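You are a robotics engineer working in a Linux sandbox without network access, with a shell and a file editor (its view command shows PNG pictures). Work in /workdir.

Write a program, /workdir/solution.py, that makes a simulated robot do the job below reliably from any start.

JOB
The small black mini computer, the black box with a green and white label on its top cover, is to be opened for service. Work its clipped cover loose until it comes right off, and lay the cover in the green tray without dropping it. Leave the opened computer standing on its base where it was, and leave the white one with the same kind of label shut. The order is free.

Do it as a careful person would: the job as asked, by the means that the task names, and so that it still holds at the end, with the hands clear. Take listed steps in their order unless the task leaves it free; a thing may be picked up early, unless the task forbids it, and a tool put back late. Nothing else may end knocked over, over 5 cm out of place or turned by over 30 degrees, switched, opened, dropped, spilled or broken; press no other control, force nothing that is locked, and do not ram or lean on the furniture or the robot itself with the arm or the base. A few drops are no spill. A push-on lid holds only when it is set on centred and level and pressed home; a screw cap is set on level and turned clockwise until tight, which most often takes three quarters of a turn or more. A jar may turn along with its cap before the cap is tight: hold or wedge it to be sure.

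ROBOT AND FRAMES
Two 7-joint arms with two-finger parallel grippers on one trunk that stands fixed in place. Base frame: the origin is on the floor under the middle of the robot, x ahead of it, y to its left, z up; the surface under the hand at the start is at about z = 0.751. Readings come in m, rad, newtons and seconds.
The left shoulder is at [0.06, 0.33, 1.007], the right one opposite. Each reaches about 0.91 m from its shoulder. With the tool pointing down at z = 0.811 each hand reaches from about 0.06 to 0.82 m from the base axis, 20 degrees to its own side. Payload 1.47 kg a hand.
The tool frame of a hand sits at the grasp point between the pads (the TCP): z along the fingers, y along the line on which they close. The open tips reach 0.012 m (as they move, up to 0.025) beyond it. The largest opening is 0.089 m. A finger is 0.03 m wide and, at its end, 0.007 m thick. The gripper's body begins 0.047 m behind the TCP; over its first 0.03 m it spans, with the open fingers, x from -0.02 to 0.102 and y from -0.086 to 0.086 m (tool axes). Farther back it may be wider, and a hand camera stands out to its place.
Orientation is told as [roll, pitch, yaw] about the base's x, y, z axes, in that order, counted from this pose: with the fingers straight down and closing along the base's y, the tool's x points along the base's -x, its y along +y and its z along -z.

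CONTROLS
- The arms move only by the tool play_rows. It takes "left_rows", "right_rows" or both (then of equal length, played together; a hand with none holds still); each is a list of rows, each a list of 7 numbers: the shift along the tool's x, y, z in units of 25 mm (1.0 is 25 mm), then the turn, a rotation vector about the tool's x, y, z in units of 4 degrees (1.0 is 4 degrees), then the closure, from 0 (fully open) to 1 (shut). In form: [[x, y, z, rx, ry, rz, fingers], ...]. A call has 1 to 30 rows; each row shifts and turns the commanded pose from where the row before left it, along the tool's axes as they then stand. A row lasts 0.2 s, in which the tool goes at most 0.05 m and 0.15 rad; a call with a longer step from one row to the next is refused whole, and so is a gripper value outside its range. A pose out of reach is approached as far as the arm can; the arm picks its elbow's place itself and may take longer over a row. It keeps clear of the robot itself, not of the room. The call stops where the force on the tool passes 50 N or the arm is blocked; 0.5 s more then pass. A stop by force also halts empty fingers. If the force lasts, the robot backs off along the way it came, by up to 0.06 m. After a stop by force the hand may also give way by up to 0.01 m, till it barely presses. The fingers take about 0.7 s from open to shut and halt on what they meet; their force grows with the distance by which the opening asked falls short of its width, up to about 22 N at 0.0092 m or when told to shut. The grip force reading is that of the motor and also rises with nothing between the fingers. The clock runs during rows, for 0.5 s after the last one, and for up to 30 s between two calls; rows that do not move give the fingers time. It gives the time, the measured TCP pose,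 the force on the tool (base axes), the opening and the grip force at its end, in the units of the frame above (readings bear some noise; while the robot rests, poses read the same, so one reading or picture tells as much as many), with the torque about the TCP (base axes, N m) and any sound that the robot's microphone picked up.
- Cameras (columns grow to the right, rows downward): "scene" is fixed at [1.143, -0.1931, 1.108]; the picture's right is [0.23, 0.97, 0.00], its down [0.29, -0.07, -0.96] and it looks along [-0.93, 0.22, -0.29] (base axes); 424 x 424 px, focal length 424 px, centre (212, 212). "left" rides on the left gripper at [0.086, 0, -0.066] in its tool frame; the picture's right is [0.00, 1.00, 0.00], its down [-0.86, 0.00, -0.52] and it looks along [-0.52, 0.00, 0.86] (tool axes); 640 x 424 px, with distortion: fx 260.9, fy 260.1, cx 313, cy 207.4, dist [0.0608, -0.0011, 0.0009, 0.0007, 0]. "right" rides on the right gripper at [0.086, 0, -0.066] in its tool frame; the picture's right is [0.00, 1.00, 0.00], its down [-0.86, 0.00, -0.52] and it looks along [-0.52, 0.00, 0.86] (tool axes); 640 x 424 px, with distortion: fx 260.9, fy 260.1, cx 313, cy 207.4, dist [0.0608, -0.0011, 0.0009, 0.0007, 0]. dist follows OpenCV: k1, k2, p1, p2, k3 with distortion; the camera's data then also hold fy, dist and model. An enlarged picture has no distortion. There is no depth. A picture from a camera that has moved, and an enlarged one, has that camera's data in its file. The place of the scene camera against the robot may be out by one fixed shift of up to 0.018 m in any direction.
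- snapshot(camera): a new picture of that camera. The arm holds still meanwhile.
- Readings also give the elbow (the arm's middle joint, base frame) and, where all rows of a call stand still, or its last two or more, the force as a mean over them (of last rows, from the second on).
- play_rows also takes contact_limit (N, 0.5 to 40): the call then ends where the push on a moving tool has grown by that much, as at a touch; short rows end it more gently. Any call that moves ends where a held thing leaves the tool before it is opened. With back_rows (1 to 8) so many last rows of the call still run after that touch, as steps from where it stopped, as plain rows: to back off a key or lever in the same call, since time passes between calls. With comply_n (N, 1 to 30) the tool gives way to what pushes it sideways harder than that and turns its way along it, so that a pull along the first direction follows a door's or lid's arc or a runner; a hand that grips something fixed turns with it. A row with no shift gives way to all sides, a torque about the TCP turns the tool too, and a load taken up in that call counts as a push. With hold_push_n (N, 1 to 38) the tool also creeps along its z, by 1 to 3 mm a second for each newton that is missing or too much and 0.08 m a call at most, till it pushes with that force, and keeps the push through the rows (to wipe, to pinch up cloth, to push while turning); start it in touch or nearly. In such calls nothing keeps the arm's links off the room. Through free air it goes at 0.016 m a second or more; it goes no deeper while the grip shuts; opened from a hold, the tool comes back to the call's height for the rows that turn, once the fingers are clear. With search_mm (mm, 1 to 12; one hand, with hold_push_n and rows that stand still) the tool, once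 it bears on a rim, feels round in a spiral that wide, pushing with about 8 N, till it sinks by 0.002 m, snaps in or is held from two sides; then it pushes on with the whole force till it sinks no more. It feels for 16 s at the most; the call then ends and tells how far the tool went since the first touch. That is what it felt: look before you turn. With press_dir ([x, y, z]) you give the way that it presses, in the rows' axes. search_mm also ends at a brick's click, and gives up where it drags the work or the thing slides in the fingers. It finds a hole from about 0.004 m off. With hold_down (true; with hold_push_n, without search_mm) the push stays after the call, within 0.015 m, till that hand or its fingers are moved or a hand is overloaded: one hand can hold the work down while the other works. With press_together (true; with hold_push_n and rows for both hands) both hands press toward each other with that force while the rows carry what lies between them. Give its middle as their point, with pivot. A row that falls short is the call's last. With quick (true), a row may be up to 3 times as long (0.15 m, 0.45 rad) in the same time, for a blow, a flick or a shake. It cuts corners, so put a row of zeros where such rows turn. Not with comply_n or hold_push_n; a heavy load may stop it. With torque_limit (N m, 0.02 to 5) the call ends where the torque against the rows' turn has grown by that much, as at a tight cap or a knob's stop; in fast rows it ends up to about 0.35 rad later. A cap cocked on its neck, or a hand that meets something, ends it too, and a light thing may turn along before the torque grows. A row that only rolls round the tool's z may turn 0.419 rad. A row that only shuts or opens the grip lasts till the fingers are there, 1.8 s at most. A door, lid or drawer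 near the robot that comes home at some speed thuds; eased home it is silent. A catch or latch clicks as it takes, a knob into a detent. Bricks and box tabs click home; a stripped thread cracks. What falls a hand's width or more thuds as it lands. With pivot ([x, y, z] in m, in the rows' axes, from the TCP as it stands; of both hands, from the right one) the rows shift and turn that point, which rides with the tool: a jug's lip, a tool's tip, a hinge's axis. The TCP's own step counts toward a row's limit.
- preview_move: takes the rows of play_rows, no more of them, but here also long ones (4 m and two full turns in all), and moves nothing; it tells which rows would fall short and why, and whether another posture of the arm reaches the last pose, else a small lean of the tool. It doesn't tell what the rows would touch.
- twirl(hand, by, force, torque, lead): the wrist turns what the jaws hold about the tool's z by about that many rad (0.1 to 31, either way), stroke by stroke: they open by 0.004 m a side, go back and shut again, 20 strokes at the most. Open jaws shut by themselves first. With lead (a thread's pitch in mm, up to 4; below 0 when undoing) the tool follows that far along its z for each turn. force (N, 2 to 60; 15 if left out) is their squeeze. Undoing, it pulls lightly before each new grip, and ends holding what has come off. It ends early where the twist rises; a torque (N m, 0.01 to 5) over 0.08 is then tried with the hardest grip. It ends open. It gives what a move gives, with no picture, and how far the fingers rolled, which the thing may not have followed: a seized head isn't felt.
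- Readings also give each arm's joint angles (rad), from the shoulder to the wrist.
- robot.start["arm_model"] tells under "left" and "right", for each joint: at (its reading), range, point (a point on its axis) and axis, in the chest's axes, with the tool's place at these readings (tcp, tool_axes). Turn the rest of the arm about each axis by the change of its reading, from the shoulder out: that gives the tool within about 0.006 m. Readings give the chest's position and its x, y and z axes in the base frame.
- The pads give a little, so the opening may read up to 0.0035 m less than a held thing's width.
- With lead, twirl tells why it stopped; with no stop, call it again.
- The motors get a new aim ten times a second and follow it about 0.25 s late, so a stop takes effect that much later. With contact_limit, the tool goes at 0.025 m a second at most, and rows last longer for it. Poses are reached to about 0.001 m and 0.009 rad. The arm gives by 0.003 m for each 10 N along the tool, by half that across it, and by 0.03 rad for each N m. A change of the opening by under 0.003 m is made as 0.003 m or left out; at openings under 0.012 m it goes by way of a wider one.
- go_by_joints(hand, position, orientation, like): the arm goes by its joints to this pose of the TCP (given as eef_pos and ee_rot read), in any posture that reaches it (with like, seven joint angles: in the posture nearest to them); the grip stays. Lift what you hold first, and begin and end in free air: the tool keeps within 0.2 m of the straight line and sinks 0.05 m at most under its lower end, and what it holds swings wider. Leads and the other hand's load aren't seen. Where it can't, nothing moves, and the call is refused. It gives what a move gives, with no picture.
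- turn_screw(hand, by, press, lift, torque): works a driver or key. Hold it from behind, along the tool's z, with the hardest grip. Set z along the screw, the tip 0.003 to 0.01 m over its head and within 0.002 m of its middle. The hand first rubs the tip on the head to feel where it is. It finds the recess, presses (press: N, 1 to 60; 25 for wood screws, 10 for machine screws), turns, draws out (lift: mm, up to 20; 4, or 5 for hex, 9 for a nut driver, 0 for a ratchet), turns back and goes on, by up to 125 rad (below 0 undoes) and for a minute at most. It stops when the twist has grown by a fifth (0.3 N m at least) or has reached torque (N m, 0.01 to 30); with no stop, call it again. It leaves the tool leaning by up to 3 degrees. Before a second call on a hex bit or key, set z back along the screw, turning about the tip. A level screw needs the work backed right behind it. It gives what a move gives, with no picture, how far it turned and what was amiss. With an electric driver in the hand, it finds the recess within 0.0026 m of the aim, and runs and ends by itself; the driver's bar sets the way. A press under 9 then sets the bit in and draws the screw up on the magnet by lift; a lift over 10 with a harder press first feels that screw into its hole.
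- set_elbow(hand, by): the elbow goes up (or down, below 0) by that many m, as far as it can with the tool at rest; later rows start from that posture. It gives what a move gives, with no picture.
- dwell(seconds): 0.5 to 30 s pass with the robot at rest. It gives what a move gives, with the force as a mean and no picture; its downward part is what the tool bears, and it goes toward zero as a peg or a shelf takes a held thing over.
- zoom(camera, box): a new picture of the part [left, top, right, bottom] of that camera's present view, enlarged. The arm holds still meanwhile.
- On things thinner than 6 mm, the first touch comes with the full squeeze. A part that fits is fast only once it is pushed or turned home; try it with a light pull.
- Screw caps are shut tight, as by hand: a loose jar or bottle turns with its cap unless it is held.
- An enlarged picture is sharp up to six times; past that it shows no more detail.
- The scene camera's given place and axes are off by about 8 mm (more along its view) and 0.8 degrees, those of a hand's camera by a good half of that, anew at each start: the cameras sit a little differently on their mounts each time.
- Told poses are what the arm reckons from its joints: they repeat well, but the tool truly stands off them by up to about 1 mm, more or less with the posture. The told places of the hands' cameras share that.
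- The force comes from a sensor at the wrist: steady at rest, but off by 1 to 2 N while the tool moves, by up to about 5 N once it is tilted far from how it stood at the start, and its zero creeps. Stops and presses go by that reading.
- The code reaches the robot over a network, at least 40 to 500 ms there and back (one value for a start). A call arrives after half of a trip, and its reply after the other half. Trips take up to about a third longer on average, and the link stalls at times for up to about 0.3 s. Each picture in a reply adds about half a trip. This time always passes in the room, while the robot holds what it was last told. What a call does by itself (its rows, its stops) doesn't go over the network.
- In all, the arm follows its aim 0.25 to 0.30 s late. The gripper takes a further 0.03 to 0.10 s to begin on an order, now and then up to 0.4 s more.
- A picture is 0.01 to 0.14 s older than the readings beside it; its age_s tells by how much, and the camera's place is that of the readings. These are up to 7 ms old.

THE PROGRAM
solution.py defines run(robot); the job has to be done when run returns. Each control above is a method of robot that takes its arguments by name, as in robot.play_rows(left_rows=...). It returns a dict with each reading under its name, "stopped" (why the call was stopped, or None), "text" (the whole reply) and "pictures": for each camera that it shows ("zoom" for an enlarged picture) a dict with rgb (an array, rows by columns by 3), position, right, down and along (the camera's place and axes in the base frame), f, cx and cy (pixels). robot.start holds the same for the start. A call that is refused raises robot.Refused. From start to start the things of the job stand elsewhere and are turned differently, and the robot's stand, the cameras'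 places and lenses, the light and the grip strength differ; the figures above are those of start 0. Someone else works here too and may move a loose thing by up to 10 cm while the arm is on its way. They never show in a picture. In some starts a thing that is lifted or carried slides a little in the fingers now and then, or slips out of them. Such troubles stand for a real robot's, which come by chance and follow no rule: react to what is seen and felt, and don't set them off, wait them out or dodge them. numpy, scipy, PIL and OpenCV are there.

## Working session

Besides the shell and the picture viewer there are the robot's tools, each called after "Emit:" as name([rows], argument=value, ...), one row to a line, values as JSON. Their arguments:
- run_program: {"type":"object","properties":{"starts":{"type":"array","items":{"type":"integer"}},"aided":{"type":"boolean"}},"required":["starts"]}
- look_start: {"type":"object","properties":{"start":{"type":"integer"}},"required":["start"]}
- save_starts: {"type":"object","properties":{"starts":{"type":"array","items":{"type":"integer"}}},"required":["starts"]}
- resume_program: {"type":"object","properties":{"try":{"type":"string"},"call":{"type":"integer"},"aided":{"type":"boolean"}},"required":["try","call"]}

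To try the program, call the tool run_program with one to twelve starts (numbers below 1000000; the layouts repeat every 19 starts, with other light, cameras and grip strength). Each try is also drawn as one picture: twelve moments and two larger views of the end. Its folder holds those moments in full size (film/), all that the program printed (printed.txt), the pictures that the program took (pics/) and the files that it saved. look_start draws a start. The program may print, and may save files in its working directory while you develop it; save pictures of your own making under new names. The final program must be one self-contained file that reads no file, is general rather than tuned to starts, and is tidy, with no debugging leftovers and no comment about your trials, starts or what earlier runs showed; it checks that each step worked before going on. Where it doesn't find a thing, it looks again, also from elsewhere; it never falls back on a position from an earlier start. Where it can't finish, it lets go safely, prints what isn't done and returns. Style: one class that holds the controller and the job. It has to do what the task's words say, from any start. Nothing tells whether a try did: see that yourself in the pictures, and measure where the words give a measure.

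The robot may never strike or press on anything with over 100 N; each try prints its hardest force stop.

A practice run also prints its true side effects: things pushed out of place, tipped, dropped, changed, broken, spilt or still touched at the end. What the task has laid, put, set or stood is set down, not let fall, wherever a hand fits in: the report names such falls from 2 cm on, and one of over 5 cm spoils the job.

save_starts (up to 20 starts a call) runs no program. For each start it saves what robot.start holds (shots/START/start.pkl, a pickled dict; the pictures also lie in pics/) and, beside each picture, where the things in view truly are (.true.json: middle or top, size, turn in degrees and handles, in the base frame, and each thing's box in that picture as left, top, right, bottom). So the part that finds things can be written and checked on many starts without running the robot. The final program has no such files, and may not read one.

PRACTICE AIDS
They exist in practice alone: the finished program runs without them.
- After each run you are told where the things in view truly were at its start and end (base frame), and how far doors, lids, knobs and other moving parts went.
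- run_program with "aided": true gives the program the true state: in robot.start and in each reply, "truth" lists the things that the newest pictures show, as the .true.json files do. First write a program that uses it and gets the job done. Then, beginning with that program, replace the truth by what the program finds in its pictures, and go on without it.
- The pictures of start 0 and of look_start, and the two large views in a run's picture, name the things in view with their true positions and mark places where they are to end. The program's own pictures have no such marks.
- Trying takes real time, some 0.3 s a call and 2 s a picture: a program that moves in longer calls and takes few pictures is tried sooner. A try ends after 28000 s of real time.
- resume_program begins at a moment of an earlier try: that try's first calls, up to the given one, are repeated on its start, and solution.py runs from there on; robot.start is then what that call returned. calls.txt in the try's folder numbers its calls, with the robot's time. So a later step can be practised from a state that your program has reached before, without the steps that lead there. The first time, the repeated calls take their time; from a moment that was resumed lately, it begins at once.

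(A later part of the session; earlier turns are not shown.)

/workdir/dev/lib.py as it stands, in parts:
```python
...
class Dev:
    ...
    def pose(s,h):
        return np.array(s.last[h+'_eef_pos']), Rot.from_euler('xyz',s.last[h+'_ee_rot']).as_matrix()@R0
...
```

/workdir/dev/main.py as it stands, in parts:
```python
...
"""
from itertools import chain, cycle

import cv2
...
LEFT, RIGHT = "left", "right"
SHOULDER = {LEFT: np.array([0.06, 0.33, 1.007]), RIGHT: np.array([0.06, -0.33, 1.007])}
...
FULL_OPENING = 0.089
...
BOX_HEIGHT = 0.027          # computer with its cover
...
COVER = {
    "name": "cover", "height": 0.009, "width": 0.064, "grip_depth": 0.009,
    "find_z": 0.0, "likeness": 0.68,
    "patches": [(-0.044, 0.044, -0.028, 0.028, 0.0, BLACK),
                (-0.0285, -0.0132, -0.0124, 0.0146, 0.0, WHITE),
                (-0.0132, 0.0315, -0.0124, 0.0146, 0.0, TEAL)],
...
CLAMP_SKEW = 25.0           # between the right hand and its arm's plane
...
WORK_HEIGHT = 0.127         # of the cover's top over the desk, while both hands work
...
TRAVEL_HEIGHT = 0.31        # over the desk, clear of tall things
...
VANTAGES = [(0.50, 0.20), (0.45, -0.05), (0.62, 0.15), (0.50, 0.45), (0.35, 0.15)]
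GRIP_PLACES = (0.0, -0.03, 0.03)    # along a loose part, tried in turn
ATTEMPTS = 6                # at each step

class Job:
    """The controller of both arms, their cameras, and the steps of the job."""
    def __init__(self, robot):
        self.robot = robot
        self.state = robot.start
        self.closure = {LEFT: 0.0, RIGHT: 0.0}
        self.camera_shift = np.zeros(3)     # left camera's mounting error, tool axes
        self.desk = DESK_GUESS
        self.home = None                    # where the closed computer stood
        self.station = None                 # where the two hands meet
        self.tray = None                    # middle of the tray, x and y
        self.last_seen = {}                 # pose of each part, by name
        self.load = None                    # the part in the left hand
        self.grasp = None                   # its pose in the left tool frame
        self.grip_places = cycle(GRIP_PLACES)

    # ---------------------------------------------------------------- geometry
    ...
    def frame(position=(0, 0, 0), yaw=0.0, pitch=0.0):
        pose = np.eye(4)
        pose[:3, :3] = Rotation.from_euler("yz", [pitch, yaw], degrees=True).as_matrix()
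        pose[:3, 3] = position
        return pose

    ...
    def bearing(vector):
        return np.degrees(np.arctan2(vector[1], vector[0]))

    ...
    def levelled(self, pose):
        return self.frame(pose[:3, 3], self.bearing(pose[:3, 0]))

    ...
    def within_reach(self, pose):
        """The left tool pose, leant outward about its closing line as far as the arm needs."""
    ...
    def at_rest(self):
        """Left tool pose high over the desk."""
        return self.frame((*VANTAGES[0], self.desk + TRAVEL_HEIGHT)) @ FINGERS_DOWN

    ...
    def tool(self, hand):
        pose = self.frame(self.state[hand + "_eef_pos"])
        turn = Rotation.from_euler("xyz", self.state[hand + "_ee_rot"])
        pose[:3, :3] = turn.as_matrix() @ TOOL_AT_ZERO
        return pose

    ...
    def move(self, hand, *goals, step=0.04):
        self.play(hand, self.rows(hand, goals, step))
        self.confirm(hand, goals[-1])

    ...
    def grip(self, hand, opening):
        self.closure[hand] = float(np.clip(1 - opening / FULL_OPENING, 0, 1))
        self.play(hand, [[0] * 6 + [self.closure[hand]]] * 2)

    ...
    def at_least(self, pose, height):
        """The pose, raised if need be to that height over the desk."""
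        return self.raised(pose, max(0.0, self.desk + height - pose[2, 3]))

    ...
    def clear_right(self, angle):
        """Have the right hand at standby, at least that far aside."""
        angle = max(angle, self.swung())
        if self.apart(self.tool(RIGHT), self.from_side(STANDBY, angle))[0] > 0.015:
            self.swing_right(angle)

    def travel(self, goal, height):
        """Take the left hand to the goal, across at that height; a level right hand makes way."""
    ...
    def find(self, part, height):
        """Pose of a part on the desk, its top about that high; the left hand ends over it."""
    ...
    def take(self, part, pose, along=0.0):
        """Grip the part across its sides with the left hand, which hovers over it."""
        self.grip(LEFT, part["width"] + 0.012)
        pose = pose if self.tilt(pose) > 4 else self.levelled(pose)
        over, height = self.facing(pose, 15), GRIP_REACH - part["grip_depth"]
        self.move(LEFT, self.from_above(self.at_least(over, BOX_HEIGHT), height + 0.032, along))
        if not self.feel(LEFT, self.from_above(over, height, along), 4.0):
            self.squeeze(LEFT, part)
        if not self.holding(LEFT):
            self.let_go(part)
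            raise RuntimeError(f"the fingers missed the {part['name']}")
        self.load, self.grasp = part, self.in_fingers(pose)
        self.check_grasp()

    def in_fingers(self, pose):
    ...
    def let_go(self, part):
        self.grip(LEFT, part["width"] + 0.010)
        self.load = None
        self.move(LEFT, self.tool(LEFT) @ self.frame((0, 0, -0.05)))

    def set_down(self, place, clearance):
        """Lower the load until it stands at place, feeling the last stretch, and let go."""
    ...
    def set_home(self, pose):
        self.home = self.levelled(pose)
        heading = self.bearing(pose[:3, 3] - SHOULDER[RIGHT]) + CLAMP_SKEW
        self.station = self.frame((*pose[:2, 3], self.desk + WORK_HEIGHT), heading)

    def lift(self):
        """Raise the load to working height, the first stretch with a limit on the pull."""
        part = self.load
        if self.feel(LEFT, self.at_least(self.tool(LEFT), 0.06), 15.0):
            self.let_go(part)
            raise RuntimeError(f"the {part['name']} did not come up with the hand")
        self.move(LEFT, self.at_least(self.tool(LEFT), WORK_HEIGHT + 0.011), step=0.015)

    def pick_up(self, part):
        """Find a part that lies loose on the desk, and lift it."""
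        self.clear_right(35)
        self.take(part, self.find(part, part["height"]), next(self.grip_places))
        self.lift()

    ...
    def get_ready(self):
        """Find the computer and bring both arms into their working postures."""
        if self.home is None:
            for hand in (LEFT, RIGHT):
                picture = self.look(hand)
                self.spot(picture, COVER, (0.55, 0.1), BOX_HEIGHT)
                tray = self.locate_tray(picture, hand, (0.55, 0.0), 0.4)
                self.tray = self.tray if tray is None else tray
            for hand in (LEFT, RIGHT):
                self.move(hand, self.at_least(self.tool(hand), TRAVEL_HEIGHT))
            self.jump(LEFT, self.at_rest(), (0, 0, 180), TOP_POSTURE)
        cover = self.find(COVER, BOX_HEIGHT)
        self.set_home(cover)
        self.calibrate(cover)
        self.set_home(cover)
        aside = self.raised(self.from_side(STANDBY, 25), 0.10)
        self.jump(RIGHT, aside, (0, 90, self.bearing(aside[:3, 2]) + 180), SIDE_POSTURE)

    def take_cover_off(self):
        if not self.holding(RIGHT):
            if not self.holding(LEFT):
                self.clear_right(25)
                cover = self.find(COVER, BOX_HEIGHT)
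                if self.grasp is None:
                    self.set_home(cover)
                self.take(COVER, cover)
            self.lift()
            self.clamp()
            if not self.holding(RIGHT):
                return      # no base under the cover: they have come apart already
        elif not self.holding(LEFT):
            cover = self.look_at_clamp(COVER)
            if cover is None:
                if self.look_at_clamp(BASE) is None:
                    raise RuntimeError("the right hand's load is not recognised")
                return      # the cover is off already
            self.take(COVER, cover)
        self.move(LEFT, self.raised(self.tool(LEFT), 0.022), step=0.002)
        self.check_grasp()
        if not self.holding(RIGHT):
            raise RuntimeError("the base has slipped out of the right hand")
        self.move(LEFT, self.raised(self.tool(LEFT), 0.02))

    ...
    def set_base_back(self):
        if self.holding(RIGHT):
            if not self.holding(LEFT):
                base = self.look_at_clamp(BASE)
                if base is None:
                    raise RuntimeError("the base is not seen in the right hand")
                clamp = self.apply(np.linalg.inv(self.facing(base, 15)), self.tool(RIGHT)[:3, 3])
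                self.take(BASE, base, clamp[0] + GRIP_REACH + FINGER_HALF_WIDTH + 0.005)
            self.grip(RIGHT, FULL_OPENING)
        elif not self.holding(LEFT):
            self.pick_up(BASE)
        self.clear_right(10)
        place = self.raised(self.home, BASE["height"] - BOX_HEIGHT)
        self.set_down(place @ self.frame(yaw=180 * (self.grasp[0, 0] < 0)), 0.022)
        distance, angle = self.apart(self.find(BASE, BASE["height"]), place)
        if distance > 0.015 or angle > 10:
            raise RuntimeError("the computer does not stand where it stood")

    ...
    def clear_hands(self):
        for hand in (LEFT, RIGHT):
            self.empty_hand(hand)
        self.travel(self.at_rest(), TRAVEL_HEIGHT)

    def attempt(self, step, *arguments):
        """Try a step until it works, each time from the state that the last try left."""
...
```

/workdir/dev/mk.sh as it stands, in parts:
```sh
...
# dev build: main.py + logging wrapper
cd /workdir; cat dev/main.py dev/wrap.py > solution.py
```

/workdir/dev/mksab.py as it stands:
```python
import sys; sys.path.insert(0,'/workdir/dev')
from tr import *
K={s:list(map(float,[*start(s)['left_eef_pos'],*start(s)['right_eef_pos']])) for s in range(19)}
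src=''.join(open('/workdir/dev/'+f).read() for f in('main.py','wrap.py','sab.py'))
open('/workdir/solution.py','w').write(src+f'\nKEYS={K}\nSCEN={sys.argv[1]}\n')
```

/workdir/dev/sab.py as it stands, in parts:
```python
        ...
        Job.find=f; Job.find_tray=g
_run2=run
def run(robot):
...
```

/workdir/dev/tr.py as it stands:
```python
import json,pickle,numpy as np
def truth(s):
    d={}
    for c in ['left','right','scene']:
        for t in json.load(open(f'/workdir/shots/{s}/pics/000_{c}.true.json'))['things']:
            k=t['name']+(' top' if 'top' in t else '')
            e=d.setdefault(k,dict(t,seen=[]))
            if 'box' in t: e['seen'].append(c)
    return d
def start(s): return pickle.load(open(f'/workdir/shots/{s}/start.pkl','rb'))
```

```bash
cd /workdir && cp dev/main.py dev/main_v2.py && python3 - <<'E'
p='dev/main.py'; s=open(p).read()
def rep(a,b):
    global s
    assert s.count(a)==1,(s.count(a),a)
    s=s.replace(a,b)
rep("from itertools import chain, cycle\n","from itertools import chain\n")
rep('''        self.grip_places = cycle(GRIP_PLACES)
''','''        self.misses = 0                     # grips in a row that lifted nothing
''')
rep('''GRIP_PLACES = (0.0, -0.03, 0.03)    # along a loose part, tried in turn
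''','''SHARED_REACH = (0.55, 0.10), (0.68, 0.22)       # corners of the area where the hands can meet
''')
rep('''            self.let_go(part)
            raise RuntimeError(f"the fingers missed the {part['name']}")
''','''            self.let_go(part)
            self.misses += 1
            raise RuntimeError(f"the fingers missed the {part['name']}")
''')
rep('''            self.let_go(part)
            raise RuntimeError(f"the {part['name']} did not come up with the hand")
''','''            self.let_go(part)
            self.misses += 1
            raise RuntimeError(f"the {part['name']} did not come up with the hand")
        self.misses = 0
''')
rep('''    def pick_up(self, part):''','''    def grip_place(self, span):
        """Where to take a part along its length: in the middle, or after a miss near an end."""
        return (0.0, -span, span)[self.misses % 3]

    def pick_up(self, part):''')
rep("next(self.grip_places))","self.grip_place(0.03))")
rep('''                    self.set_home(cover)
                self.take(COVER, cover)
''','''                    self.set_home(cover)
                self.take(COVER, cover, self.grip_place(0.018))
''')
rep('''        heading = self.bearing(pose[:3, 3] - SHOULDER[RIGHT]) + CLAMP_SKEW
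        self.station = self.frame((*pose[:2, 3], self.desk + WORK_HEIGHT), heading)
''','''        place = np.clip(pose[:2, 3], *SHARED_REACH)
        heading = self.bearing(place - SHOULDER[RIGHT][:2]) + CLAMP_SKEW
        self.station = self.frame((*place, self.desk + WORK_HEIGHT), heading)
''')
rep('''        self.clear_right(10)
''','''        self.clear_right(25)
''')
rep('''        self.travel(self.at_rest(), TRAVEL_HEIGHT)
''','''        self.travel(self.at_rest(), TRAVEL_HEIGHT)
        self.move(RIGHT, self.at_least(self.tool(RIGHT), 0.20))
''')
open(p,'w').write(s)
p='dev/sab.py'; s=open(p).read()
rep('''_run2=run''','''    if sc[0]=='moved':
        _,dx,dy,yaw=sc; tco=Job.take_cover_off
        def m(self):
            if not done[0]:
                done[0]=True; self.clear_right(25); c=self.find(COVER,BOX_HEIGHT); self.take(COVER,c); self.lift()
                self.set_down(self.frame((dx,dy,0))@self.levelled(c)@self.frame(yaw=yaw),0.025)
                self.move(LEFT,self.within_reach(self.at_least(self.tool(LEFT),.15)))
                self.grasp=None; self.last_seen['cover']=c; print('moved')
            return tco(self)
        Job.take_cover_off=m
    if sc[0]=='tray':
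        d=np.array([*sc[1],0]); j=Job(robot); t=np.array(TRAYS[key]); n=np.linalg.norm(d)
        R=j.tool(RIGHT); at=lambda p: j.frame(p)@j.frame(-R[:3,3])@R
        j.grip(RIGHT,0); j.move(RIGHT,at((*t,.9)),at((*t,.789)))
        e=np.array([*t,.789])+d*(1+0.068/n)
        j.move(RIGHT,at(e),step=0.006); j.move(RIGHT,at(e-d/n*0.01),at(e+[0,0,.12]),R); j.grip(RIGHT,FULL_OPENING)
_run2=run''')
open(p,'w').write(s)
p='dev/mksab.py'; s=open(p).read()
rep("open('/workdir/solution.py','w').write(src+f'\\nKEYS={K}","T={s:[v.get('middle',v.get('top'))[:2] for k,v in truth(s).items() if k.startswith('green dice tray')][0] for s in range(19)}\nopen('/workdir/solution.py','w').write(src+f'\\nTRAYS={T}\\nKEYS={K}")
open(p,'w').write(s)
E
awk 'length>100{print FILENAME": "FNR": "length}' dev/main.py
python3 dev/mksab.py "{3:('moved',0.09,0.0,0),7:('tray',(0.0,-0.10)),6:('moved',0.09,0.01,15),0:('tray',(0.0,-0.10)),5:('tray',(0.0,0.08))}"; tail -3 solution.py | cut -c1-300; python3 -c "
import sys; sys.path.insert(0,'dev')
from tr import *
for s in range(19): print(s, truth(s)['black mini computer']['middle'][:2], end='; ')"
```

```text
_run=run
def run(robot):
    _instrument(); _run(robot)Traceback (most recent call last):
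  File "/workdir/dev/mksab.py", line 5, in <module>
    T={s:[v.get('middle',v.get('top'))[:2] for k,v in truth(s).items() if k.startswith('green dice tray')][0] for s in range(19)}
          ~~~~~~~~~~~~~~~~~~~~~~~~~~~~^^^^
TypeError: 'NoneType' object is not subscriptable
Traceback (most recent call last):
  File "<string>", line 4, in <module>
    for s in range(19): print(s, truth(s)['black mini computer']['middle'][:2], end='; ')
                                 ~~~~~~~~~~~~~~~~~~~~~~~~~~~~~~~^^^^^^^^^^
KeyError: 'middle'
```

Emit:
run_program(starts=[3,7,6,0], aided=true)

```text
start 3: the program ran to its end; ended at 179 s after 88 calls; force stops 0; side effects: none; picture: runs/020_start3/film.png
truly, at the start (base frame, m): black mini computer middle [0.683, 0.219, 0.762], turned 0.0 degrees; black computer lid middle [0.683, 0.219, 0.774], turned 0.0 degrees; green dice tray top [0.53, -0.148, 0.753], turned -136.0 degrees; water can cap middle [0.523, 0.451, 0.926], turned 21.0 degrees; green dice tray middle [0.53, -0.148, 0.765], turned 134.0 degrees; water can middle [0.523, 0.451, 0.841], turned 21.0 degrees; bench dust brush middle [0.665, -0.15, 0.766], turned 90.0 degrees; small heat-tinted plate middle [0.577, 0.276, 0.753], turned -30.0 degrees; green stick miner middle [0.604, 0.211, 0.759], turned 0.0 degrees; white computer lid middle [0.63, 0.127, 0.774], turned 3.0 degrees; blued backup plate middle [0.594, 0.315, 0.753], turned 8.0 degrees; bare miner board fan middle [0.643, 0.313, 0.779], turned to 0.0 degrees (shut 0.0, open 360.0); square blank backup plate middle [0.592, 0.356, 0.753], turned 8.0 degrees; white mini computer middle [0.63, 0.127, 0.762], turned 3.0 degrees; bare miner board middle [0.664, 0.313, 0.769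], turned 13.0 degrees; spare backup plate middle [0.736, -0.109, 0.755], turned 0.0 degrees
truly, at the end (base frame, m): black mini computer middle [0.682, 0.219, 0.762], turned 0.0 degrees; black computer lid middle [0.529, -0.147, 0.757], turned -46.0 degrees; green dice tray top [0.53, -0.148, 0.753], turned -136.0 degrees; node power button middle [0.704, 0.058, 0.771], slid to -0.0 (shut 0.0, open 0.001); spare backup plate middle [0.736, -0.061, 0.755], turned 4.0 degrees; grey plate tray middle [0.76, -0.085, 0.757], turned 0.0 degrees; spare backup plate middle [0.736, -0.109, 0.755], turned 0.0 degrees; grey node computer middle [0.763, 0.107, 0.772], turned -2.0 degrees; spare backup plate middle [0.784, -0.109, 0.755], turned 2.0 degrees; white computer lid middle [0.63, 0.127, 0.774], turned 3.0 degrees; bench dust brush middle [0.665, -0.15, 0.766], turned 90.0 degrees; white mini computer middle [0.63, 0.127, 0.762], turned 3.0 degrees; steel punching block middle [0.87, -0.07, 0.761], turned 0.0 degrees; yellow washer tray middle [0.76, -0.2, 0.757], turned 0.0 degrees; automatic centre punch middle [0.867, -0.145, 0.758], turned 0.0 degrees; green dice tray middle [0.53, -0.148, 0.765], turned 134.0 degrees
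truly, parts that move: bare miner board fan turns from 0 (shut) to 360 (open) degrees: 0 at the start, 0 to 0 on the way, 0 at the end; cased miner fan turns from 0 (shut) to 360 (open) degrees: 0 at the start, 0 to 0 on the way, 0 at the end; miner board reset button slides from 0 (shut) to 0 (open) mm: -0 at the start, -0 to -0 on the way, -0 at the end; miner board page button slides from 0 (shut) to 0 (open) mm: -0 at the start, -0 to -0 on the way, -0 at the end; node power button slides from 0 (shut) to 1 (open) mm: -0 at the start, -0 to -0 on the way, -0 at the end
Done: take the cover off
Done: lay the cover in the tray
Done: set the opened computer back
Done: clear the hands

start 7: the program ran to its end; ended at 178 s after 88 calls; force stops 0; side effects: none; picture: runs/020_start7/film.png
truly, at the start (base frame, m): black mini computer middle [0.682, 0.17, 0.762], turned 0.0 degrees; black computer lid middle [0.682, 0.17, 0.774], turned 0.0 degrees; green dice tray top [0.536, -0.21, 0.753], turned 96.0 degrees; water can cap middle [0.522, 0.401, 0.926], turned 21.0 degrees; green dice tray middle [0.536, -0.21, 0.765], turned 6.0 degrees; water can middle [0.522, 0.401, 0.841], turned 21.0 degrees; bench dust brush middle [0.665, -0.2, 0.766], turned 90.0 degrees; small heat-tinted plate middle [0.577, 0.226, 0.753], turned -30.0 degrees; blued backup plate middle [0.594, 0.266, 0.753], turned 8.0 degrees; green stick miner middle [0.604, 0.161, 0.759], turned 0.0 degrees; square blank backup plate middle [0.592, 0.306, 0.753], turned 8.0 degrees; bare miner board fan middle [0.643, 0.263, 0.779], turned to 0.0 degrees (shut 0.0, open 360.0); bare miner board middle [0.664, 0.264, 0.769], turned 13.0 degrees; white computer lid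 middle [0.63, 0.077, 0.774], turned 3.0 degrees; spare backup plate middle [0.736, -0.159, 0.755], turned 0.0 degrees; spare backup plate middle [0.736, -0.111, 0.755], turned 4.0 degrees
truly, at the end (base frame, m): black mini computer middle [0.681, 0.17, 0.762], turned 0.0 degrees; black computer lid middle [0.534, -0.206, 0.757], turned -48.0 degrees; green dice tray top [0.536, -0.21, 0.753], turned 96.0 degrees; node power button middle [0.704, 0.009, 0.771], slid to -0.0 (shut 0.0, open 0.001); spare backup plate middle [0.736, -0.111, 0.755], turned 4.0 degrees; grey plate tray middle [0.76, -0.135, 0.757], turned 0.0 degrees; spare backup plate middle [0.736, -0.159, 0.755], turned 0.0 degrees; grey node computer middle [0.763, 0.058, 0.772], turned -2.0 degrees; white computer lid middle [0.63, 0.077, 0.774], turned 3.0 degrees; white mini computer middle [0.63, 0.077, 0.762], turned 3.0 degrees; bench dust brush middle [0.665, -0.2, 0.766], turned 90.0 degrees; steel punching block middle [0.87, -0.12, 0.761], turned 0.0 degrees; green stick miner middle [0.604, 0.161, 0.759], turned 0.0 degrees; green dice tray middle [0.536, -0.21, 0.765], turned 6.0 degrees; yellow washer tray middle [0.76, -0.25, 0.757], turned 0.0 degrees; laminated guide board middle [0.893, 0.07, 0.752], turned 0.0 degrees
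truly, parts that move: bare miner board fan turns from 0 (shut) to 360 (open) degrees: 0 at the start, 0 to 0 on the way, 0 at the end; cased miner fan turns from 0 (shut) to 360 (open) degrees: 0 at the start, 0 to 0 on the way, 0 at the end; miner board reset button slides from 0 (shut) to 0 (open) mm: -0 at the start, -0 to -0 on the way, -0 at the end; miner board page button slides from 0 (shut) to 0 (open) mm: -0 at the start, -0 to -0 on the way, -0 at the end; node power button slides from 0 (shut) to 1 (open) mm: -0 at the start, -0 to -0 on the way, -0 at the end
Done: take the cover off
Done: lay the cover in the tray
Done: set the opened computer back
Done: clear the hands

start 6: the program ran to its end; ended at 147 s after 88 calls; force stops 0; side effects: none; picture: runs/020_start6/film.png
truly, at the start (base frame, m): black mini computer middle [0.632, 0.12, 0.762], turned 0.0 degrees; black computer lid middle [0.632, 0.12, 0.774], turned 0.0 degrees; green dice tray top [0.472, -0.229, 0.753], turned 19.0 degrees; water can cap middle [0.472, 0.351, 0.926], turned 21.0 degrees; bench dust brush middle [0.615, -0.25, 0.766], turned 90.0 degrees; green dice tray middle [0.472, -0.229, 0.765], turned -71.0 degrees; spare backup plate middle [0.686, -0.161, 0.755], turned 4.0 degrees; spare backup plate middle [0.686, -0.209, 0.755], turned 0.0 degrees; grey plate tray middle [0.71, -0.185, 0.757], turned 0.0 degrees; node power button middle [0.654, -0.042, 0.771], slid to -0.0 (shut 0.0, open 0.001); water can middle [0.472, 0.351, 0.841], turned 21.0 degrees; spare washer middle [0.679, -0.284, 0.754], turned 51.0 degrees; spare backup plate middle [0.734, -0.209, 0.755], turned 2.0 degrees; spare washer middle [0.679, -0.316, 0.754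], turned 0.0 degrees; spare washer middle [0.71, -0.284, 0.754], turned 68.0 degrees; yellow washer tray middle [0.71, -0.3, 0.757], turned 0.0 degrees
truly, at the end (base frame, m): black mini computer middle [0.631, 0.119, 0.762], turned 0.0 degrees; black computer lid middle [0.469, -0.226, 0.757], turned -53.0 degrees; node power button middle [0.654, -0.042, 0.771], slid to -0.0 (shut 0.0, open 0.001); spare backup plate middle [0.686, -0.161, 0.755], turned 4.0 degrees; white computer lid middle [0.58, 0.027, 0.774], turned 3.0 degrees; grey node computer middle [0.713, 0.008, 0.772], turned -2.0 degrees; white mini computer middle [0.58, 0.027, 0.762], turned 3.0 degrees; grey plate tray middle [0.71, -0.185, 0.757], turned 0.0 degrees; bench dust brush middle [0.615, -0.25, 0.766], turned 90.0 degrees; water can cap middle [0.472, 0.351, 0.926], turned 21.0 degrees; green stick miner middle [0.554, 0.111, 0.759], turned 0.0 degrees; green dice tray middle [0.472, -0.23, 0.765], turned -71.0 degrees; steel punching block middle [0.82, -0.17, 0.761], turned 0.0 degrees; black server memory card middle [0.589, 0.12, 0.755], turned -90.0 degrees; laminated guide board middle [0.843, 0.02, 0.752], turned 0.0 degrees; water can middle [0.472, 0.351, 0.841], turned 21.0 degrees
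truly, parts that move: node power button slides from 0 (shut) to 1 (open) mm: -0 at the start, -0 to -0 on the way, -0 at the end; bare miner board fan turns from 0 (shut) to 360 (open) degrees: 0 at the start, 0 to 0 on the way, 0 at the end; cased miner fan turns from 0 (shut) to 360 (open) degrees: 0 at the start, 0 to 0 on the way, 0 at the end; miner board reset button slides from 0 (shut) to 0 (open) mm: -0 at the start, -0 to -0 on the way, -0 at the end; miner board page button slides from 0 (shut) to 0 (open) mm: -0 at the start, -0 to -0 on the way, -0 at the end
Done: take the cover off
Done: lay the cover in the tray
Done: set the opened computer back
Done: clear the hands

start 0: the program ran to its end; ended at 167 s after 88 calls; force stops 0; side effects: none; picture: runs/020_start0/film.png
truly, at the start (base frame, m): black mini computer middle [0.583, 0.169, 0.762], turned 0.0 degrees; black computer lid middle [0.583, 0.169, 0.774], turned 0.0 degrees; green dice tray top [0.425, -0.242, 0.753], turned 102.0 degrees; water can cap middle [0.423, 0.401, 0.926], turned 21.0 degrees; water can middle [0.423, 0.401, 0.841], turned 21.0 degrees; bare miner board fan middle [0.543, 0.263, 0.779], turned to 0.0 degrees (shut 0.0, open 360.0); bare miner board middle [0.564, 0.263, 0.769], turned 13.0 degrees; blued backup plate middle [0.494, 0.265, 0.753], turned 8.0 degrees; square blank backup plate middle [0.492, 0.306, 0.753], turned 8.0 degrees; small heat-tinted plate middle [0.477, 0.226, 0.753], turned -30.0 degrees; green dice tray middle [0.425, -0.242, 0.765], turned 12.0 degrees; bench dust brush middle [0.565, -0.2, 0.766], turned 90.0 degrees; white chip card middle [0.538, 0.352, 0.751], turned 9.0 degrees; cased miner fan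 middle [0.639, 0.305, 0.784], turned to 0.0 degrees (shut 0.0, open 360.0); black server memory card middle [0.54, 0.169, 0.755], turned -90.0 degrees; green stick miner middle [0.504, 0.161, 0.759], turned 0.0 degrees
truly, at the end (base frame, m): black mini computer middle [0.58, 0.17, 0.762], turned -1.0 degrees; black computer lid middle [0.422, -0.237, 0.757], turned -57.0 degrees; green dice tray top [0.425, -0.243, 0.753], turned 102.0 degrees; node power button middle [0.604, 0.008, 0.771], slid to -0.0 (shut 0.0, open 0.001); spare backup plate middle [0.636, -0.111, 0.755], turned 4.0 degrees; grey node computer middle [0.663, 0.057, 0.772], turned -2.0 degrees; grey plate tray middle [0.66, -0.135, 0.757], turned 0.0 degrees; white computer lid middle [0.53, 0.077, 0.774], turned 3.0 degrees; spare backup plate middle [0.636, -0.159, 0.755], turned 0.0 degrees; white mini computer middle [0.53, 0.077, 0.762], turned 3.0 degrees; spare backup plate middle [0.684, -0.159, 0.755], turned 2.0 degrees; bench dust brush middle [0.565, -0.2, 0.766], turned 90.0 degrees; steel punching block middle [0.77, -0.12, 0.761], turned 0.0 degrees; spare washer middle [0.629, -0.234, 0.754], turned 51.0 degrees; green stick miner middle [0.504, 0.161, 0.759], turned 0.0 degrees; spare washer middle [0.66, -0.234, 0.754], turned 68.0 degrees
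truly, parts that move: bare miner board fan turns from 0 (shut) to 360 (open) degrees: 0 at the start, 0 to 0 on the way, 0 at the end; cased miner fan turns from 0 (shut) to 360 (open) degrees: 0 at the start, 0 to 0 on the way, 0 at the end; node power button slides from 0 (shut) to 1 (open) mm: -0 at the start, -0 to -0 on the way, -0 at the end; miner board reset button slides from 0 (shut) to 0 (open) mm: -0 at the start, -0 to -0 on the way, -0 at the end; miner board page button slides from 0 (shut) to 0 (open) mm: -0 at the start, -0 to -0 on the way, -0 at the end
Done: take the cover off
Done: lay the cover in the tray
Done: set the opened computer back
Done: clear the hands
```

```bash
cd /workdir && python3 -c "
import sys; sys.path.insert(0,'dev')
from tr import *
t=truth(0); print(t['green dice tray'])"; grep -n "def truth" -A8 dev/t8.py | head -12
```

```text
{'name': 'green dice tray', 'centre': [0.425, -0.242, 0.765], 'size': [0.15, 0.15, 0.028], 'yaw': 12.0, 'tilt': 0, 'foot_top_z': [0.751, 0.779], 'seen': ['right', 'scene']}
7:def truth(s):
8-    import json
9-    for f in glob.glob(f'/workdir/shots/{s%19}/pics/*.true.json'):
10-        d=json.load(open(f)); d=d if isinstance(d,list) else d.get('things',d)
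11-        for t in d:
12-            if 'green dice tray' in str(t.get('name')):
13-                for k in('middle','top'):
14-                    if k in t: return np.array(t[k][:2])
15-for d in sorted(glob.glob('/workdir/runs/01[6-8]_*')):
```

```bash
cd /workdir && sed -i "s/^T={.*/T={s:truth(s)['green dice tray']['centre'][:2] for s in range(19)}/" dev/mksab.py && python3 dev/mksab.py "{3:('moved',0.09,0.0,0),7:('tray',(0.0,-0.10)),6:('moved',0.09,0.01,15),0:('tray',(0.0,-0.10))}"; tail -3 solution.py | cut -c1-200; grep -c SHARED_REACH solution.py
```

```text
_run=run
def run(robot):
    _instrument(); _run(robot)
0Traceback (most recent call last):
  File "/workdir/dev/mksab.py", line 5, in <module>
    T={s:truth(s)['green dice tray']['centre'][:2] for s in range(19)}
         ~~~~~~~~^^^^^^^^^^^^^^^^^^^
KeyError: 'green dice tray'
```

```bash
cd /workdir && sed -i "s/^T={.*/T={s:truth(s)['green dice tray']['centre'][:2] for s in range(19) if 'green dice tray' in truth(s)}/" dev/mksab.py && python3 dev/mksab.py "{3:('moved',0.09,0.0,0),7:('tray',(0.0,-0.10)),6:('moved',0.09,0.01,15),0:('tray',(0.0,-0.10))}"; tail -3 solution.py | cut -c1-300; grep -c SHARED_REACH solution.py
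```

```text
TRAYS={0: [0.425, -0.242], 2: [0.476, -0.162], 3: [0.53, -0.148], 4: [0.422, -0.161], 5: [0.479, -0.155], 6: [0.472, -0.229], 7: [0.536, -0.21], 8: [0.499, -0.178], 9: [0.477, -0.24], 10: [0.473, -0.191], 11: [0.491, -0.136], 12: [0.428, -0.223], 13: [0.521, -0.159], 14: [0.466, -0.231], 16: [0.534,
KEYS={0: [0.4767, 0.2852, 1.0135, 0.4464, -0.1197, 0.9945], 1: [0.4585, 0.273, 1.0335, 0.6139, -0.1708, 0.9713], 2: [0.4085, 0.218, 1.0647, 0.4533, -0.092, 0.9842], 3: [0.4095, 0.2154, 1.0629, 0.4506, -0.1039, 1.0435], 4: [0.4509, 0.2508, 1.004, 0.4429, -0.1314, 0.9941], 5: [0.4686, 0.257, 0.9972, 0
SCEN={3:('moved',0.09,0.0,0),7:('tray',(0.0,-0.10)),6:('moved',0.09,0.01,15),0:('tray',(0.0,-0.10))}
2
```

Emit:
run_program(starts=[3,7,6,0], aided=true)

```text
start 3: the program ran to its end; ended at 194 s after 94 calls; force stops 0; side effects: none; picture: runs/021_start3/film.png
truly, at the start (base frame, m): black mini computer middle [0.683, 0.219, 0.762], turned 0.0 degrees; black computer lid middle [0.683, 0.219, 0.774], turned 0.0 degrees; green dice tray top [0.53, -0.148, 0.753], turned -136.0 degrees; water can cap middle [0.523, 0.451, 0.926], turned 21.0 degrees; green dice tray middle [0.53, -0.148, 0.765], turned 134.0 degrees; water can middle [0.523, 0.451, 0.841], turned 21.0 degrees; bench dust brush middle [0.665, -0.15, 0.766], turned 90.0 degrees; small heat-tinted plate middle [0.577, 0.276, 0.753], turned -30.0 degrees; green stick miner middle [0.604, 0.211, 0.759], turned 0.0 degrees; white computer lid middle [0.63, 0.127, 0.774], turned 3.0 degrees; blued backup plate middle [0.594, 0.315, 0.753], turned 8.0 degrees; bare miner board fan middle [0.643, 0.313, 0.779], turned to 0.0 degrees (shut 0.0, open 360.0); square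 blank backup plate middle [0.592, 0.356, 0.753], turned 8.0 degrees; white mini computer middle [0.63, 0.127, 0.762], turned 3.0 degrees; bare miner board middle [0.664, 0.313, 0.769], turned 13.0 degrees; spare backup plate middle [0.736, -0.109, 0.755], turned 0.0 degrees
truly, at the end (base frame, m): black mini computer middle [0.684, 0.22, 0.762], turned 0.0 degrees; black computer lid middle [0.529, -0.147, 0.757], turned -46.0 degrees; green dice tray top [0.53, -0.148, 0.753], turned -136.0 degrees; yellow washer tray middle [0.76, -0.2, 0.757], turned 0.0 degrees; spare washer middle [0.76, -0.216, 0.754], turned 17.0 degrees; spare washer middle [0.791, -0.184, 0.754], turned 85.0 degrees; spare washer middle [0.791, -0.216, 0.754], turned 34.0 degrees; bench dust brush middle [0.665, -0.15, 0.766], turned 90.0 degrees; spare backup plate middle [0.736, -0.109, 0.755], turned 0.0 degrees; spare backup plate middle [0.784, -0.109, 0.755], turned 2.0 degrees; grey plate tray middle [0.76, -0.085, 0.757], turned 0.0 degrees; automatic centre punch middle [0.867, -0.145, 0.758], turned 0.0 degrees; spare backup plate middle [0.736, -0.061, 0.755], turned 4.0 degrees; steel punching block middle [0.87, -0.07, 0.761], turned 0.0 degrees; centre punch tip middle [0.927, -0.145, 0.758], slid to -0.0 (shut 0.0, open 0.012); green dice tray middle [0.53, -0.148, 0.765], turned 134.0 degrees
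truly, parts that move: bare miner board fan turns from 0 (shut) to 360 (open) degrees: 0 at the start, 0 to 0 on the way, 0 at the end; cased miner fan turns from 0 (shut) to 360 (open) degrees: 0 at the start, 0 to 0 on the way, 0 at the end; miner board reset button slides from 0 (shut) to 0 (open) mm: -0 at the start, -0 to -0 on the way, -0 at the end; miner board page button slides from 0 (shut) to 0 (open) mm: -0 at the start, -0 to -0 on the way, -0 at the end; centre punch tip slides from 0 (shut) to 12 (open) mm: -0 at the start, -0 to -0 on the way, -0 at the end
scenario 3 ('moved', 0.09, 0.0, 0)
Trouble in m: the left hand did not get there: it fell short
Done: take the cover off
Done: lay the cover in the tray
Done: set the opened computer back
Done: clear the hands

start 7: the program ran to its end; ended at 206 s after 95 calls; force stops 0; side effects: dice tray was pushed out of place; picture: runs/021_start7/film.png
truly, at the start (base frame, m): black mini computer middle [0.682, 0.17, 0.762], turned 0.0 degrees; black computer lid middle [0.682, 0.17, 0.774], turned 0.0 degrees; green dice tray top [0.536, -0.21, 0.753], turned 96.0 degrees; water can cap middle [0.522, 0.401, 0.926], turned 21.0 degrees; green dice tray middle [0.536, -0.21, 0.765], turned 6.0 degrees; water can middle [0.522, 0.401, 0.841], turned 21.0 degrees; bench dust brush middle [0.665, -0.2, 0.766], turned 90.0 degrees; small heat-tinted plate middle [0.577, 0.226, 0.753], turned -30.0 degrees; blued backup plate middle [0.594, 0.266, 0.753], turned 8.0 degrees; green stick miner middle [0.604, 0.161, 0.759], turned 0.0 degrees; square blank backup plate middle [0.592, 0.306, 0.753], turned 8.0 degrees; bare miner board fan middle [0.643, 0.263, 0.779], turned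 to 0.0 degrees (shut 0.0, open 360.0); bare miner board middle [0.664, 0.264, 0.769], turned 13.0 degrees; white computer lid middle [0.63, 0.077, 0.774], turned 3.0 degrees; spare backup plate middle [0.736, -0.159, 0.755], turned 0.0 degrees; spare backup plate middle [0.736, -0.111, 0.755], turned 4.0 degrees
truly, at the end (base frame, m): black mini computer middle [0.681, 0.169, 0.762], turned 0.0 degrees; black computer lid middle [0.544, -0.324, 0.757], turned -54.0 degrees; green dice tray top [0.54, -0.318, 0.753], turned 92.0 degrees; bench dust brush middle [0.665, -0.2, 0.766], turned 90.0 degrees; yellow washer tray middle [0.76, -0.25, 0.757], turned 0.0 degrees; spare backup plate middle [0.736, -0.159, 0.755], turned 0.0 degrees; spare washer middle [0.791, -0.234, 0.754], turned 85.0 degrees; spare backup plate middle [0.784, -0.159, 0.755], turned 2.0 degrees; grey plate tray middle [0.76, -0.135, 0.757], turned 0.0 degrees; spare backup plate middle [0.736, -0.111, 0.755], turned 4.0 degrees; automatic centre punch middle [0.867, -0.195, 0.758], turned 0.0 degrees; steel punching block middle [0.87, -0.12, 0.761], turned 0.0 degrees; centre punch tip middle [0.927, -0.195, 0.758], slid to -0.0 (shut 0.0, open 0.012); green dice tray middle [0.54, -0.318, 0.765], turned 2.0 degrees; water can middle [0.522, 0.401, 0.841], turned 21.0 degrees; small heat-tinted plate middle [0.577, 0.226, 0.753], turned -30.0 degrees
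truly, parts that move: bare miner board fan turns from 0 (shut) to 360 (open) degrees: 0 at the start, 0 to 0 on the way, 0 at the end; cased miner fan turns from 0 (shut) to 360 (open) degrees: 0 at the start, 0 to 0 on the way, 0 at the end; miner board reset button slides from 0 (shut) to 0 (open) mm: -0 at the start, -0 to -0 on the way, -0 at the end; miner board page button slides from 0 (shut) to 0 (open) mm: -0 at the start, -0 to -0 on the way, -0 at the end; centre punch tip slides from 0 (shut) to 12 (open) mm: -0 at the start, -0 to -0 on the way, -0 at the end
scenario 7 ('tray', (0.0, -0.1))
Done: take the cover off
Done: lay the cover in the tray
Done: set the opened computer back
Done: clear the hands

start 6: the program ran to its end; ended at 199 s after 118 calls; force stops 0; side effects: black computer was pushed out of place; picture: runs/021_start6/film.png
truly, at the start (base frame, m): black mini computer middle [0.632, 0.12, 0.762], turned 0.0 degrees; black computer lid middle [0.632, 0.12, 0.774], turned 0.0 degrees; green dice tray top [0.472, -0.229, 0.753], turned 19.0 degrees; water can cap middle [0.472, 0.351, 0.926], turned 21.0 degrees; bench dust brush middle [0.615, -0.25, 0.766], turned 90.0 degrees; green dice tray middle [0.472, -0.229, 0.765], turned -71.0 degrees; spare backup plate middle [0.686, -0.161, 0.755], turned 4.0 degrees; spare backup plate middle [0.686, -0.209, 0.755], turned 0.0 degrees; grey plate tray middle [0.71, -0.185, 0.757], turned 0.0 degrees; node power button middle [0.654, -0.042, 0.771], slid to -0.0 (shut 0.0, open 0.001); water can middle [0.472, 0.351, 0.841], turned 21.0 degrees; spare washer middle [0.679, -0.284, 0.754], turned 51.0 degrees; spare backup plate middle [0.734, -0.209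, 0.755], turned 2.0 degrees; spare washer middle [0.679, -0.316, 0.754], turned 0.0 degrees; spare washer middle [0.71, -0.284, 0.754], turned 68.0 degrees; yellow washer tray middle [0.71, -0.3, 0.757], turned 0.0 degrees
truly, at the end (base frame, m): black mini computer middle [0.723, 0.13, 0.762], turned 15.0 degrees; black computer lid middle [0.471, -0.227, 0.757], turned -53.0 degrees; spare backup plate middle [0.734, -0.209, 0.755], turned 2.0 degrees; bench dust brush middle [0.615, -0.25, 0.766], turned 90.0 degrees; grey plate tray middle [0.71, -0.185, 0.757], turned 0.0 degrees; automatic centre punch middle [0.817, -0.245, 0.758], turned 0.0 degrees; spare backup plate middle [0.686, -0.161, 0.755], turned 4.0 degrees; steel punching block middle [0.82, -0.17, 0.761], turned 0.0 degrees; centre punch tip middle [0.877, -0.245, 0.758], slid to -0.0 (shut 0.0, open 0.012); water can middle [0.472, 0.351, 0.841], turned 21.0 degrees; node power button middle [0.654, -0.042, 0.771], slid to -0.0 (shut 0.0, open 0.001); bare miner board fan middle [0.593, 0.213, 0.779], turned to 0.0 degrees (shut 0.0, open 360.0); green dice tray middle [0.472, -0.23, 0.765], turned -71.0 degrees; small heat-tinted plate middle [0.527, 0.176, 0.753], turned -30.0 degrees; bare miner board middle [0.614, 0.213, 0.769], turned 13.0 degrees; square blank backup plate middle [0.542, 0.256, 0.753], turned 8.0 degrees
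truly, parts that move: node power button slides from 0 (shut) to 1 (open) mm: -0 at the start, -0 to -0 on the way, -0 at the end; bare miner board fan turns from 0 (shut) to 360 (open) degrees: 0 at the start, 0 to 0 on the way, 0 at the end; cased miner fan turns from 0 (shut) to 360 (open) degrees: 0 at the start, 0 to 0 on the way, 0 at the end; miner board reset button slides from 0 (shut) to 0 (open) mm: -0 at the start, -0 to -0 on the way, -0 at the end; miner board page button slides from 0 (shut) to 0 (open) mm: -0 at the start, -0 to -0 on the way, -0 at the end; centre punch tip slides from 0 (shut) to 12 (open) mm: -0 at the start, -0 to -0 on the way, -0 at the end
scenario 6 ('moved', 0.09, 0.01, 15)
moved
Done: take the cover off
Done: lay the cover in the tray
Done: set the opened computer back
Done: clear the hands

start 0: the program ran to its end; ended at 198 s after 96 calls; force stops 0; side effects: dice tray was pushed out of place; picture: runs/021_start0/film.png
truly, at the start (base frame, m): black mini computer middle [0.583, 0.169, 0.762], turned 0.0 degrees; black computer lid middle [0.583, 0.169, 0.774], turned 0.0 degrees; green dice tray top [0.425, -0.242, 0.753], turned 102.0 degrees; water can cap middle [0.423, 0.401, 0.926], turned 21.0 degrees; water can middle [0.423, 0.401, 0.841], turned 21.0 degrees; bare miner board fan middle [0.543, 0.263, 0.779], turned to 0.0 degrees (shut 0.0, open 360.0); bare miner board middle [0.564, 0.263, 0.769], turned 13.0 degrees; blued backup plate middle [0.494, 0.265, 0.753], turned 8.0 degrees; square blank backup plate middle [0.492, 0.306, 0.753], turned 8.0 degrees; small heat-tinted plate middle [0.477, 0.226, 0.753], turned -30.0 degrees; green dice tray middle [0.425, -0.242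, 0.765], turned 12.0 degrees; bench dust brush middle [0.565, -0.2, 0.766], turned 90.0 degrees; white chip card middle [0.538, 0.352, 0.751], turned 9.0 degrees; cased miner fan middle [0.639, 0.305, 0.784], turned to 0.0 degrees (shut 0.0, open 360.0); black server memory card middle [0.54, 0.169, 0.755], turned -90.0 degrees; green stick miner middle [0.504, 0.161, 0.759], turned 0.0 degrees
truly, at the end (base frame, m): black mini computer middle [0.581, 0.169, 0.762], turned -1.0 degrees; black computer lid middle [0.434, -0.353, 0.757], turned -62.0 degrees; green dice tray top [0.432, -0.35, 0.753], turned 102.0 degrees; spare backup plate middle [0.636, -0.159, 0.755], turned 0.0 degrees; spare backup plate middle [0.684, -0.159, 0.755], turned 2.0 degrees; spare washer middle [0.66, -0.234, 0.754], turned 68.0 degrees; bench dust brush middle [0.565, -0.2, 0.766], turned 90.0 degrees; spare washer middle [0.629, -0.234, 0.754], turned 51.0 degrees; grey plate tray middle [0.66, -0.135, 0.757], turned 0.0 degrees; spare washer middle [0.691, -0.234, 0.754], turned 85.0 degrees; yellow washer tray middle [0.66, -0.25, 0.757], turned 0.0 degrees; spare backup plate middle [0.636, -0.111, 0.755], turned 4.0 degrees; spare washer middle [0.66, -0.266, 0.754], turned 17.0 degrees; spare washer middle [0.629, -0.266, 0.754], turned 0.0 degrees; spare washer middle [0.691, -0.266, 0.754], turned 34.0 degrees; automatic centre punch middle [0.767, -0.195, 0.758], turned 0.0 degrees
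truly, parts that move: bare miner board fan turns from 0 (shut) to 360 (open) degrees: 0 at the start, 0 to 0 on the way, 0 at the end; cased miner fan turns from 0 (shut) to 360 (open) degrees: 0 at the start, 0 to 0 on the way, 0 at the end; node power button slides from 0 (shut) to 1 (open) mm: -0 at the start, -0 to -0 on the way, -0 at the end; miner board reset button slides from 0 (shut) to 0 (open) mm: -0 at the start, -0 to -0 on the way, -0 at the end; miner board page button slides from 0 (shut) to 0 (open) mm: -0 at the start, -0 to -0 on the way, -0 at the end
scenario 0 ('tray', (0.0, -0.1))
Done: take the cover off
Done: lay the cover in the tray
Done: set the opened computer back
Done: clear the hands
```

```bash
cd /workdir && grep -n -m1 -A12 '> set_down' runs/021_start3/log.txt | cut -c1-420; grep -B3 -A14 '> set_down' runs/021_start6/log.txt | grep -E 'play|set_down|grasp <' | cut -c1-150 | tail -12; grep -A12 '> set_down' runs/021_start7/log.txt | grep -E 'play|set_down' | cut -c1-150 | head -5
```

```text
55:> set_down <0.7728 0.2190 0.7772 h0.3 t0.0> 0.0250
56- > check_grasp
57-  look left 9
58-  locate cover <0.6829 0.2194 0.8763 h0.1 t0.4> 0.0300 -> <0.6828 0.2191 0.8765 h0.3 t0.1> 0.84
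59- = grasp <0.0001 0.0000 0.0109 h0.0 t0.2> seen <-0.0000 0.0000 0.0107 h0.0 t0.3>
60- play left list5 t=71 <0.7748 0.2188 0.8546 h0.6 t7.5> w 0.0641 0.0889 F [0.2, 0.1, 0.9] 
61- !! set_down RuntimeError('the left hand did not get there: it fell short')
62-> take_cover_off
63- > lift
64-  play left list1 t=74 <0.7733 0.2189 0.8503 h0.6 t7.1> w 0.0641 0.0889 F [0.2, -0.2, -0.8] 
65-  play left list3 t=76 <0.7731 0.2192 0.8880 h0.6 t7.0> w 0.0641 0.0889 F [0.4, 0.0, -1.2] 
66- > clamp
67-  play right list2 t=77 <0.7556 -0.1835 0.8505 h-53.4 t90.0> w 0.0641 0.0889 F [-0.2, 0.2, 0.1] 
   play left list2 t=146 <0.4716 -0.2269 0.7729 h-53.5 t0.1> w 0.0737 0.0623 F [0.1, -0.1, 0.2] 
   play left list2 t=147 <0.4717 -0.2270 0.8232 h-53.5 t0.2> w 0.0737 0.0623 F [0.0, -0.1, 0.1] 
 play right list2 t=175 <0.6696 0.1108 0.8501 h144.6 t90.0> w 0.0623 0.0885 F [0.2, -0.6, 0.5] 
  play right list22 t=180 <0.7104 -0.2539 0.8499 h175.2 t90.0> w 0.0623 0.0885 F [0.6, 0.0, -0.2] 
 > set_down <0.7222 0.1305 0.7718 h14.8 t0.0> 0.0220
  = grasp <-0.0168 0.0000 0.0088 h0.0 t0.2> seen <-0.0174 0.0000 0.0095 h0.0 t0.3>
  play left list10 t=183 <0.7375 0.1357 0.8374 h15.0 t3.7> w 0.0623 0.0885 F [0.2, 0.2, 0.2] 
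  = grasp <-0.0168 0.0000 0.0088 h0.0 t0.2> seen <-0.0167 0.0000 0.0097 h0.0 t0.5>
  play left list3 t=185 <0.7396 0.1333 0.8085 h15.0 t4.0> w 0.0623 0.0885 F [0.0, -0.1, -0.1] 
  play left list12 t=188 <0.7392 0.1337 0.7847 h14.5 t3.8> w 0.0623 0.0885 F [-0.1, 0.2, 0.3] TOUCH
   play left list2 t=190 <0.7378 0.1345 0.7836 h14.5 t3.9> w 0.0718 0.0885 F [0.1, 0.0, 0.2] 
   play left list2 t=192 <0.7339 0.1338 0.8331 h14.5 t3.8> w 0.0718 0.0885 F [0.5, 0.1, 0.2] 
 > set_down <0.5410 -0.3150 0.7615 h-53.3 t0.0> 0.0360
  play left list4 t=132 <0.5413 -0.3156 0.8594 h-53.3 t26.4> w 0.064 0.0624 F [0.2, 0.2, 0.3] 
  play left list3 t=135 <0.5413 -0.3150 0.8285 h-53.3 t26.0> w 0.064 0.0624 F [-0.1, 0.1, 0.1] 
  play left list17 t=140 <0.5408 -0.3152 0.7870 h-53.4 t26.0> w 0.064 0.0624 F [0.0, 0.0, 0.2] TOUCH
 > set_down <0.6830 0.1691 0.7723 h-0.2 t0.0> 0.0220
```

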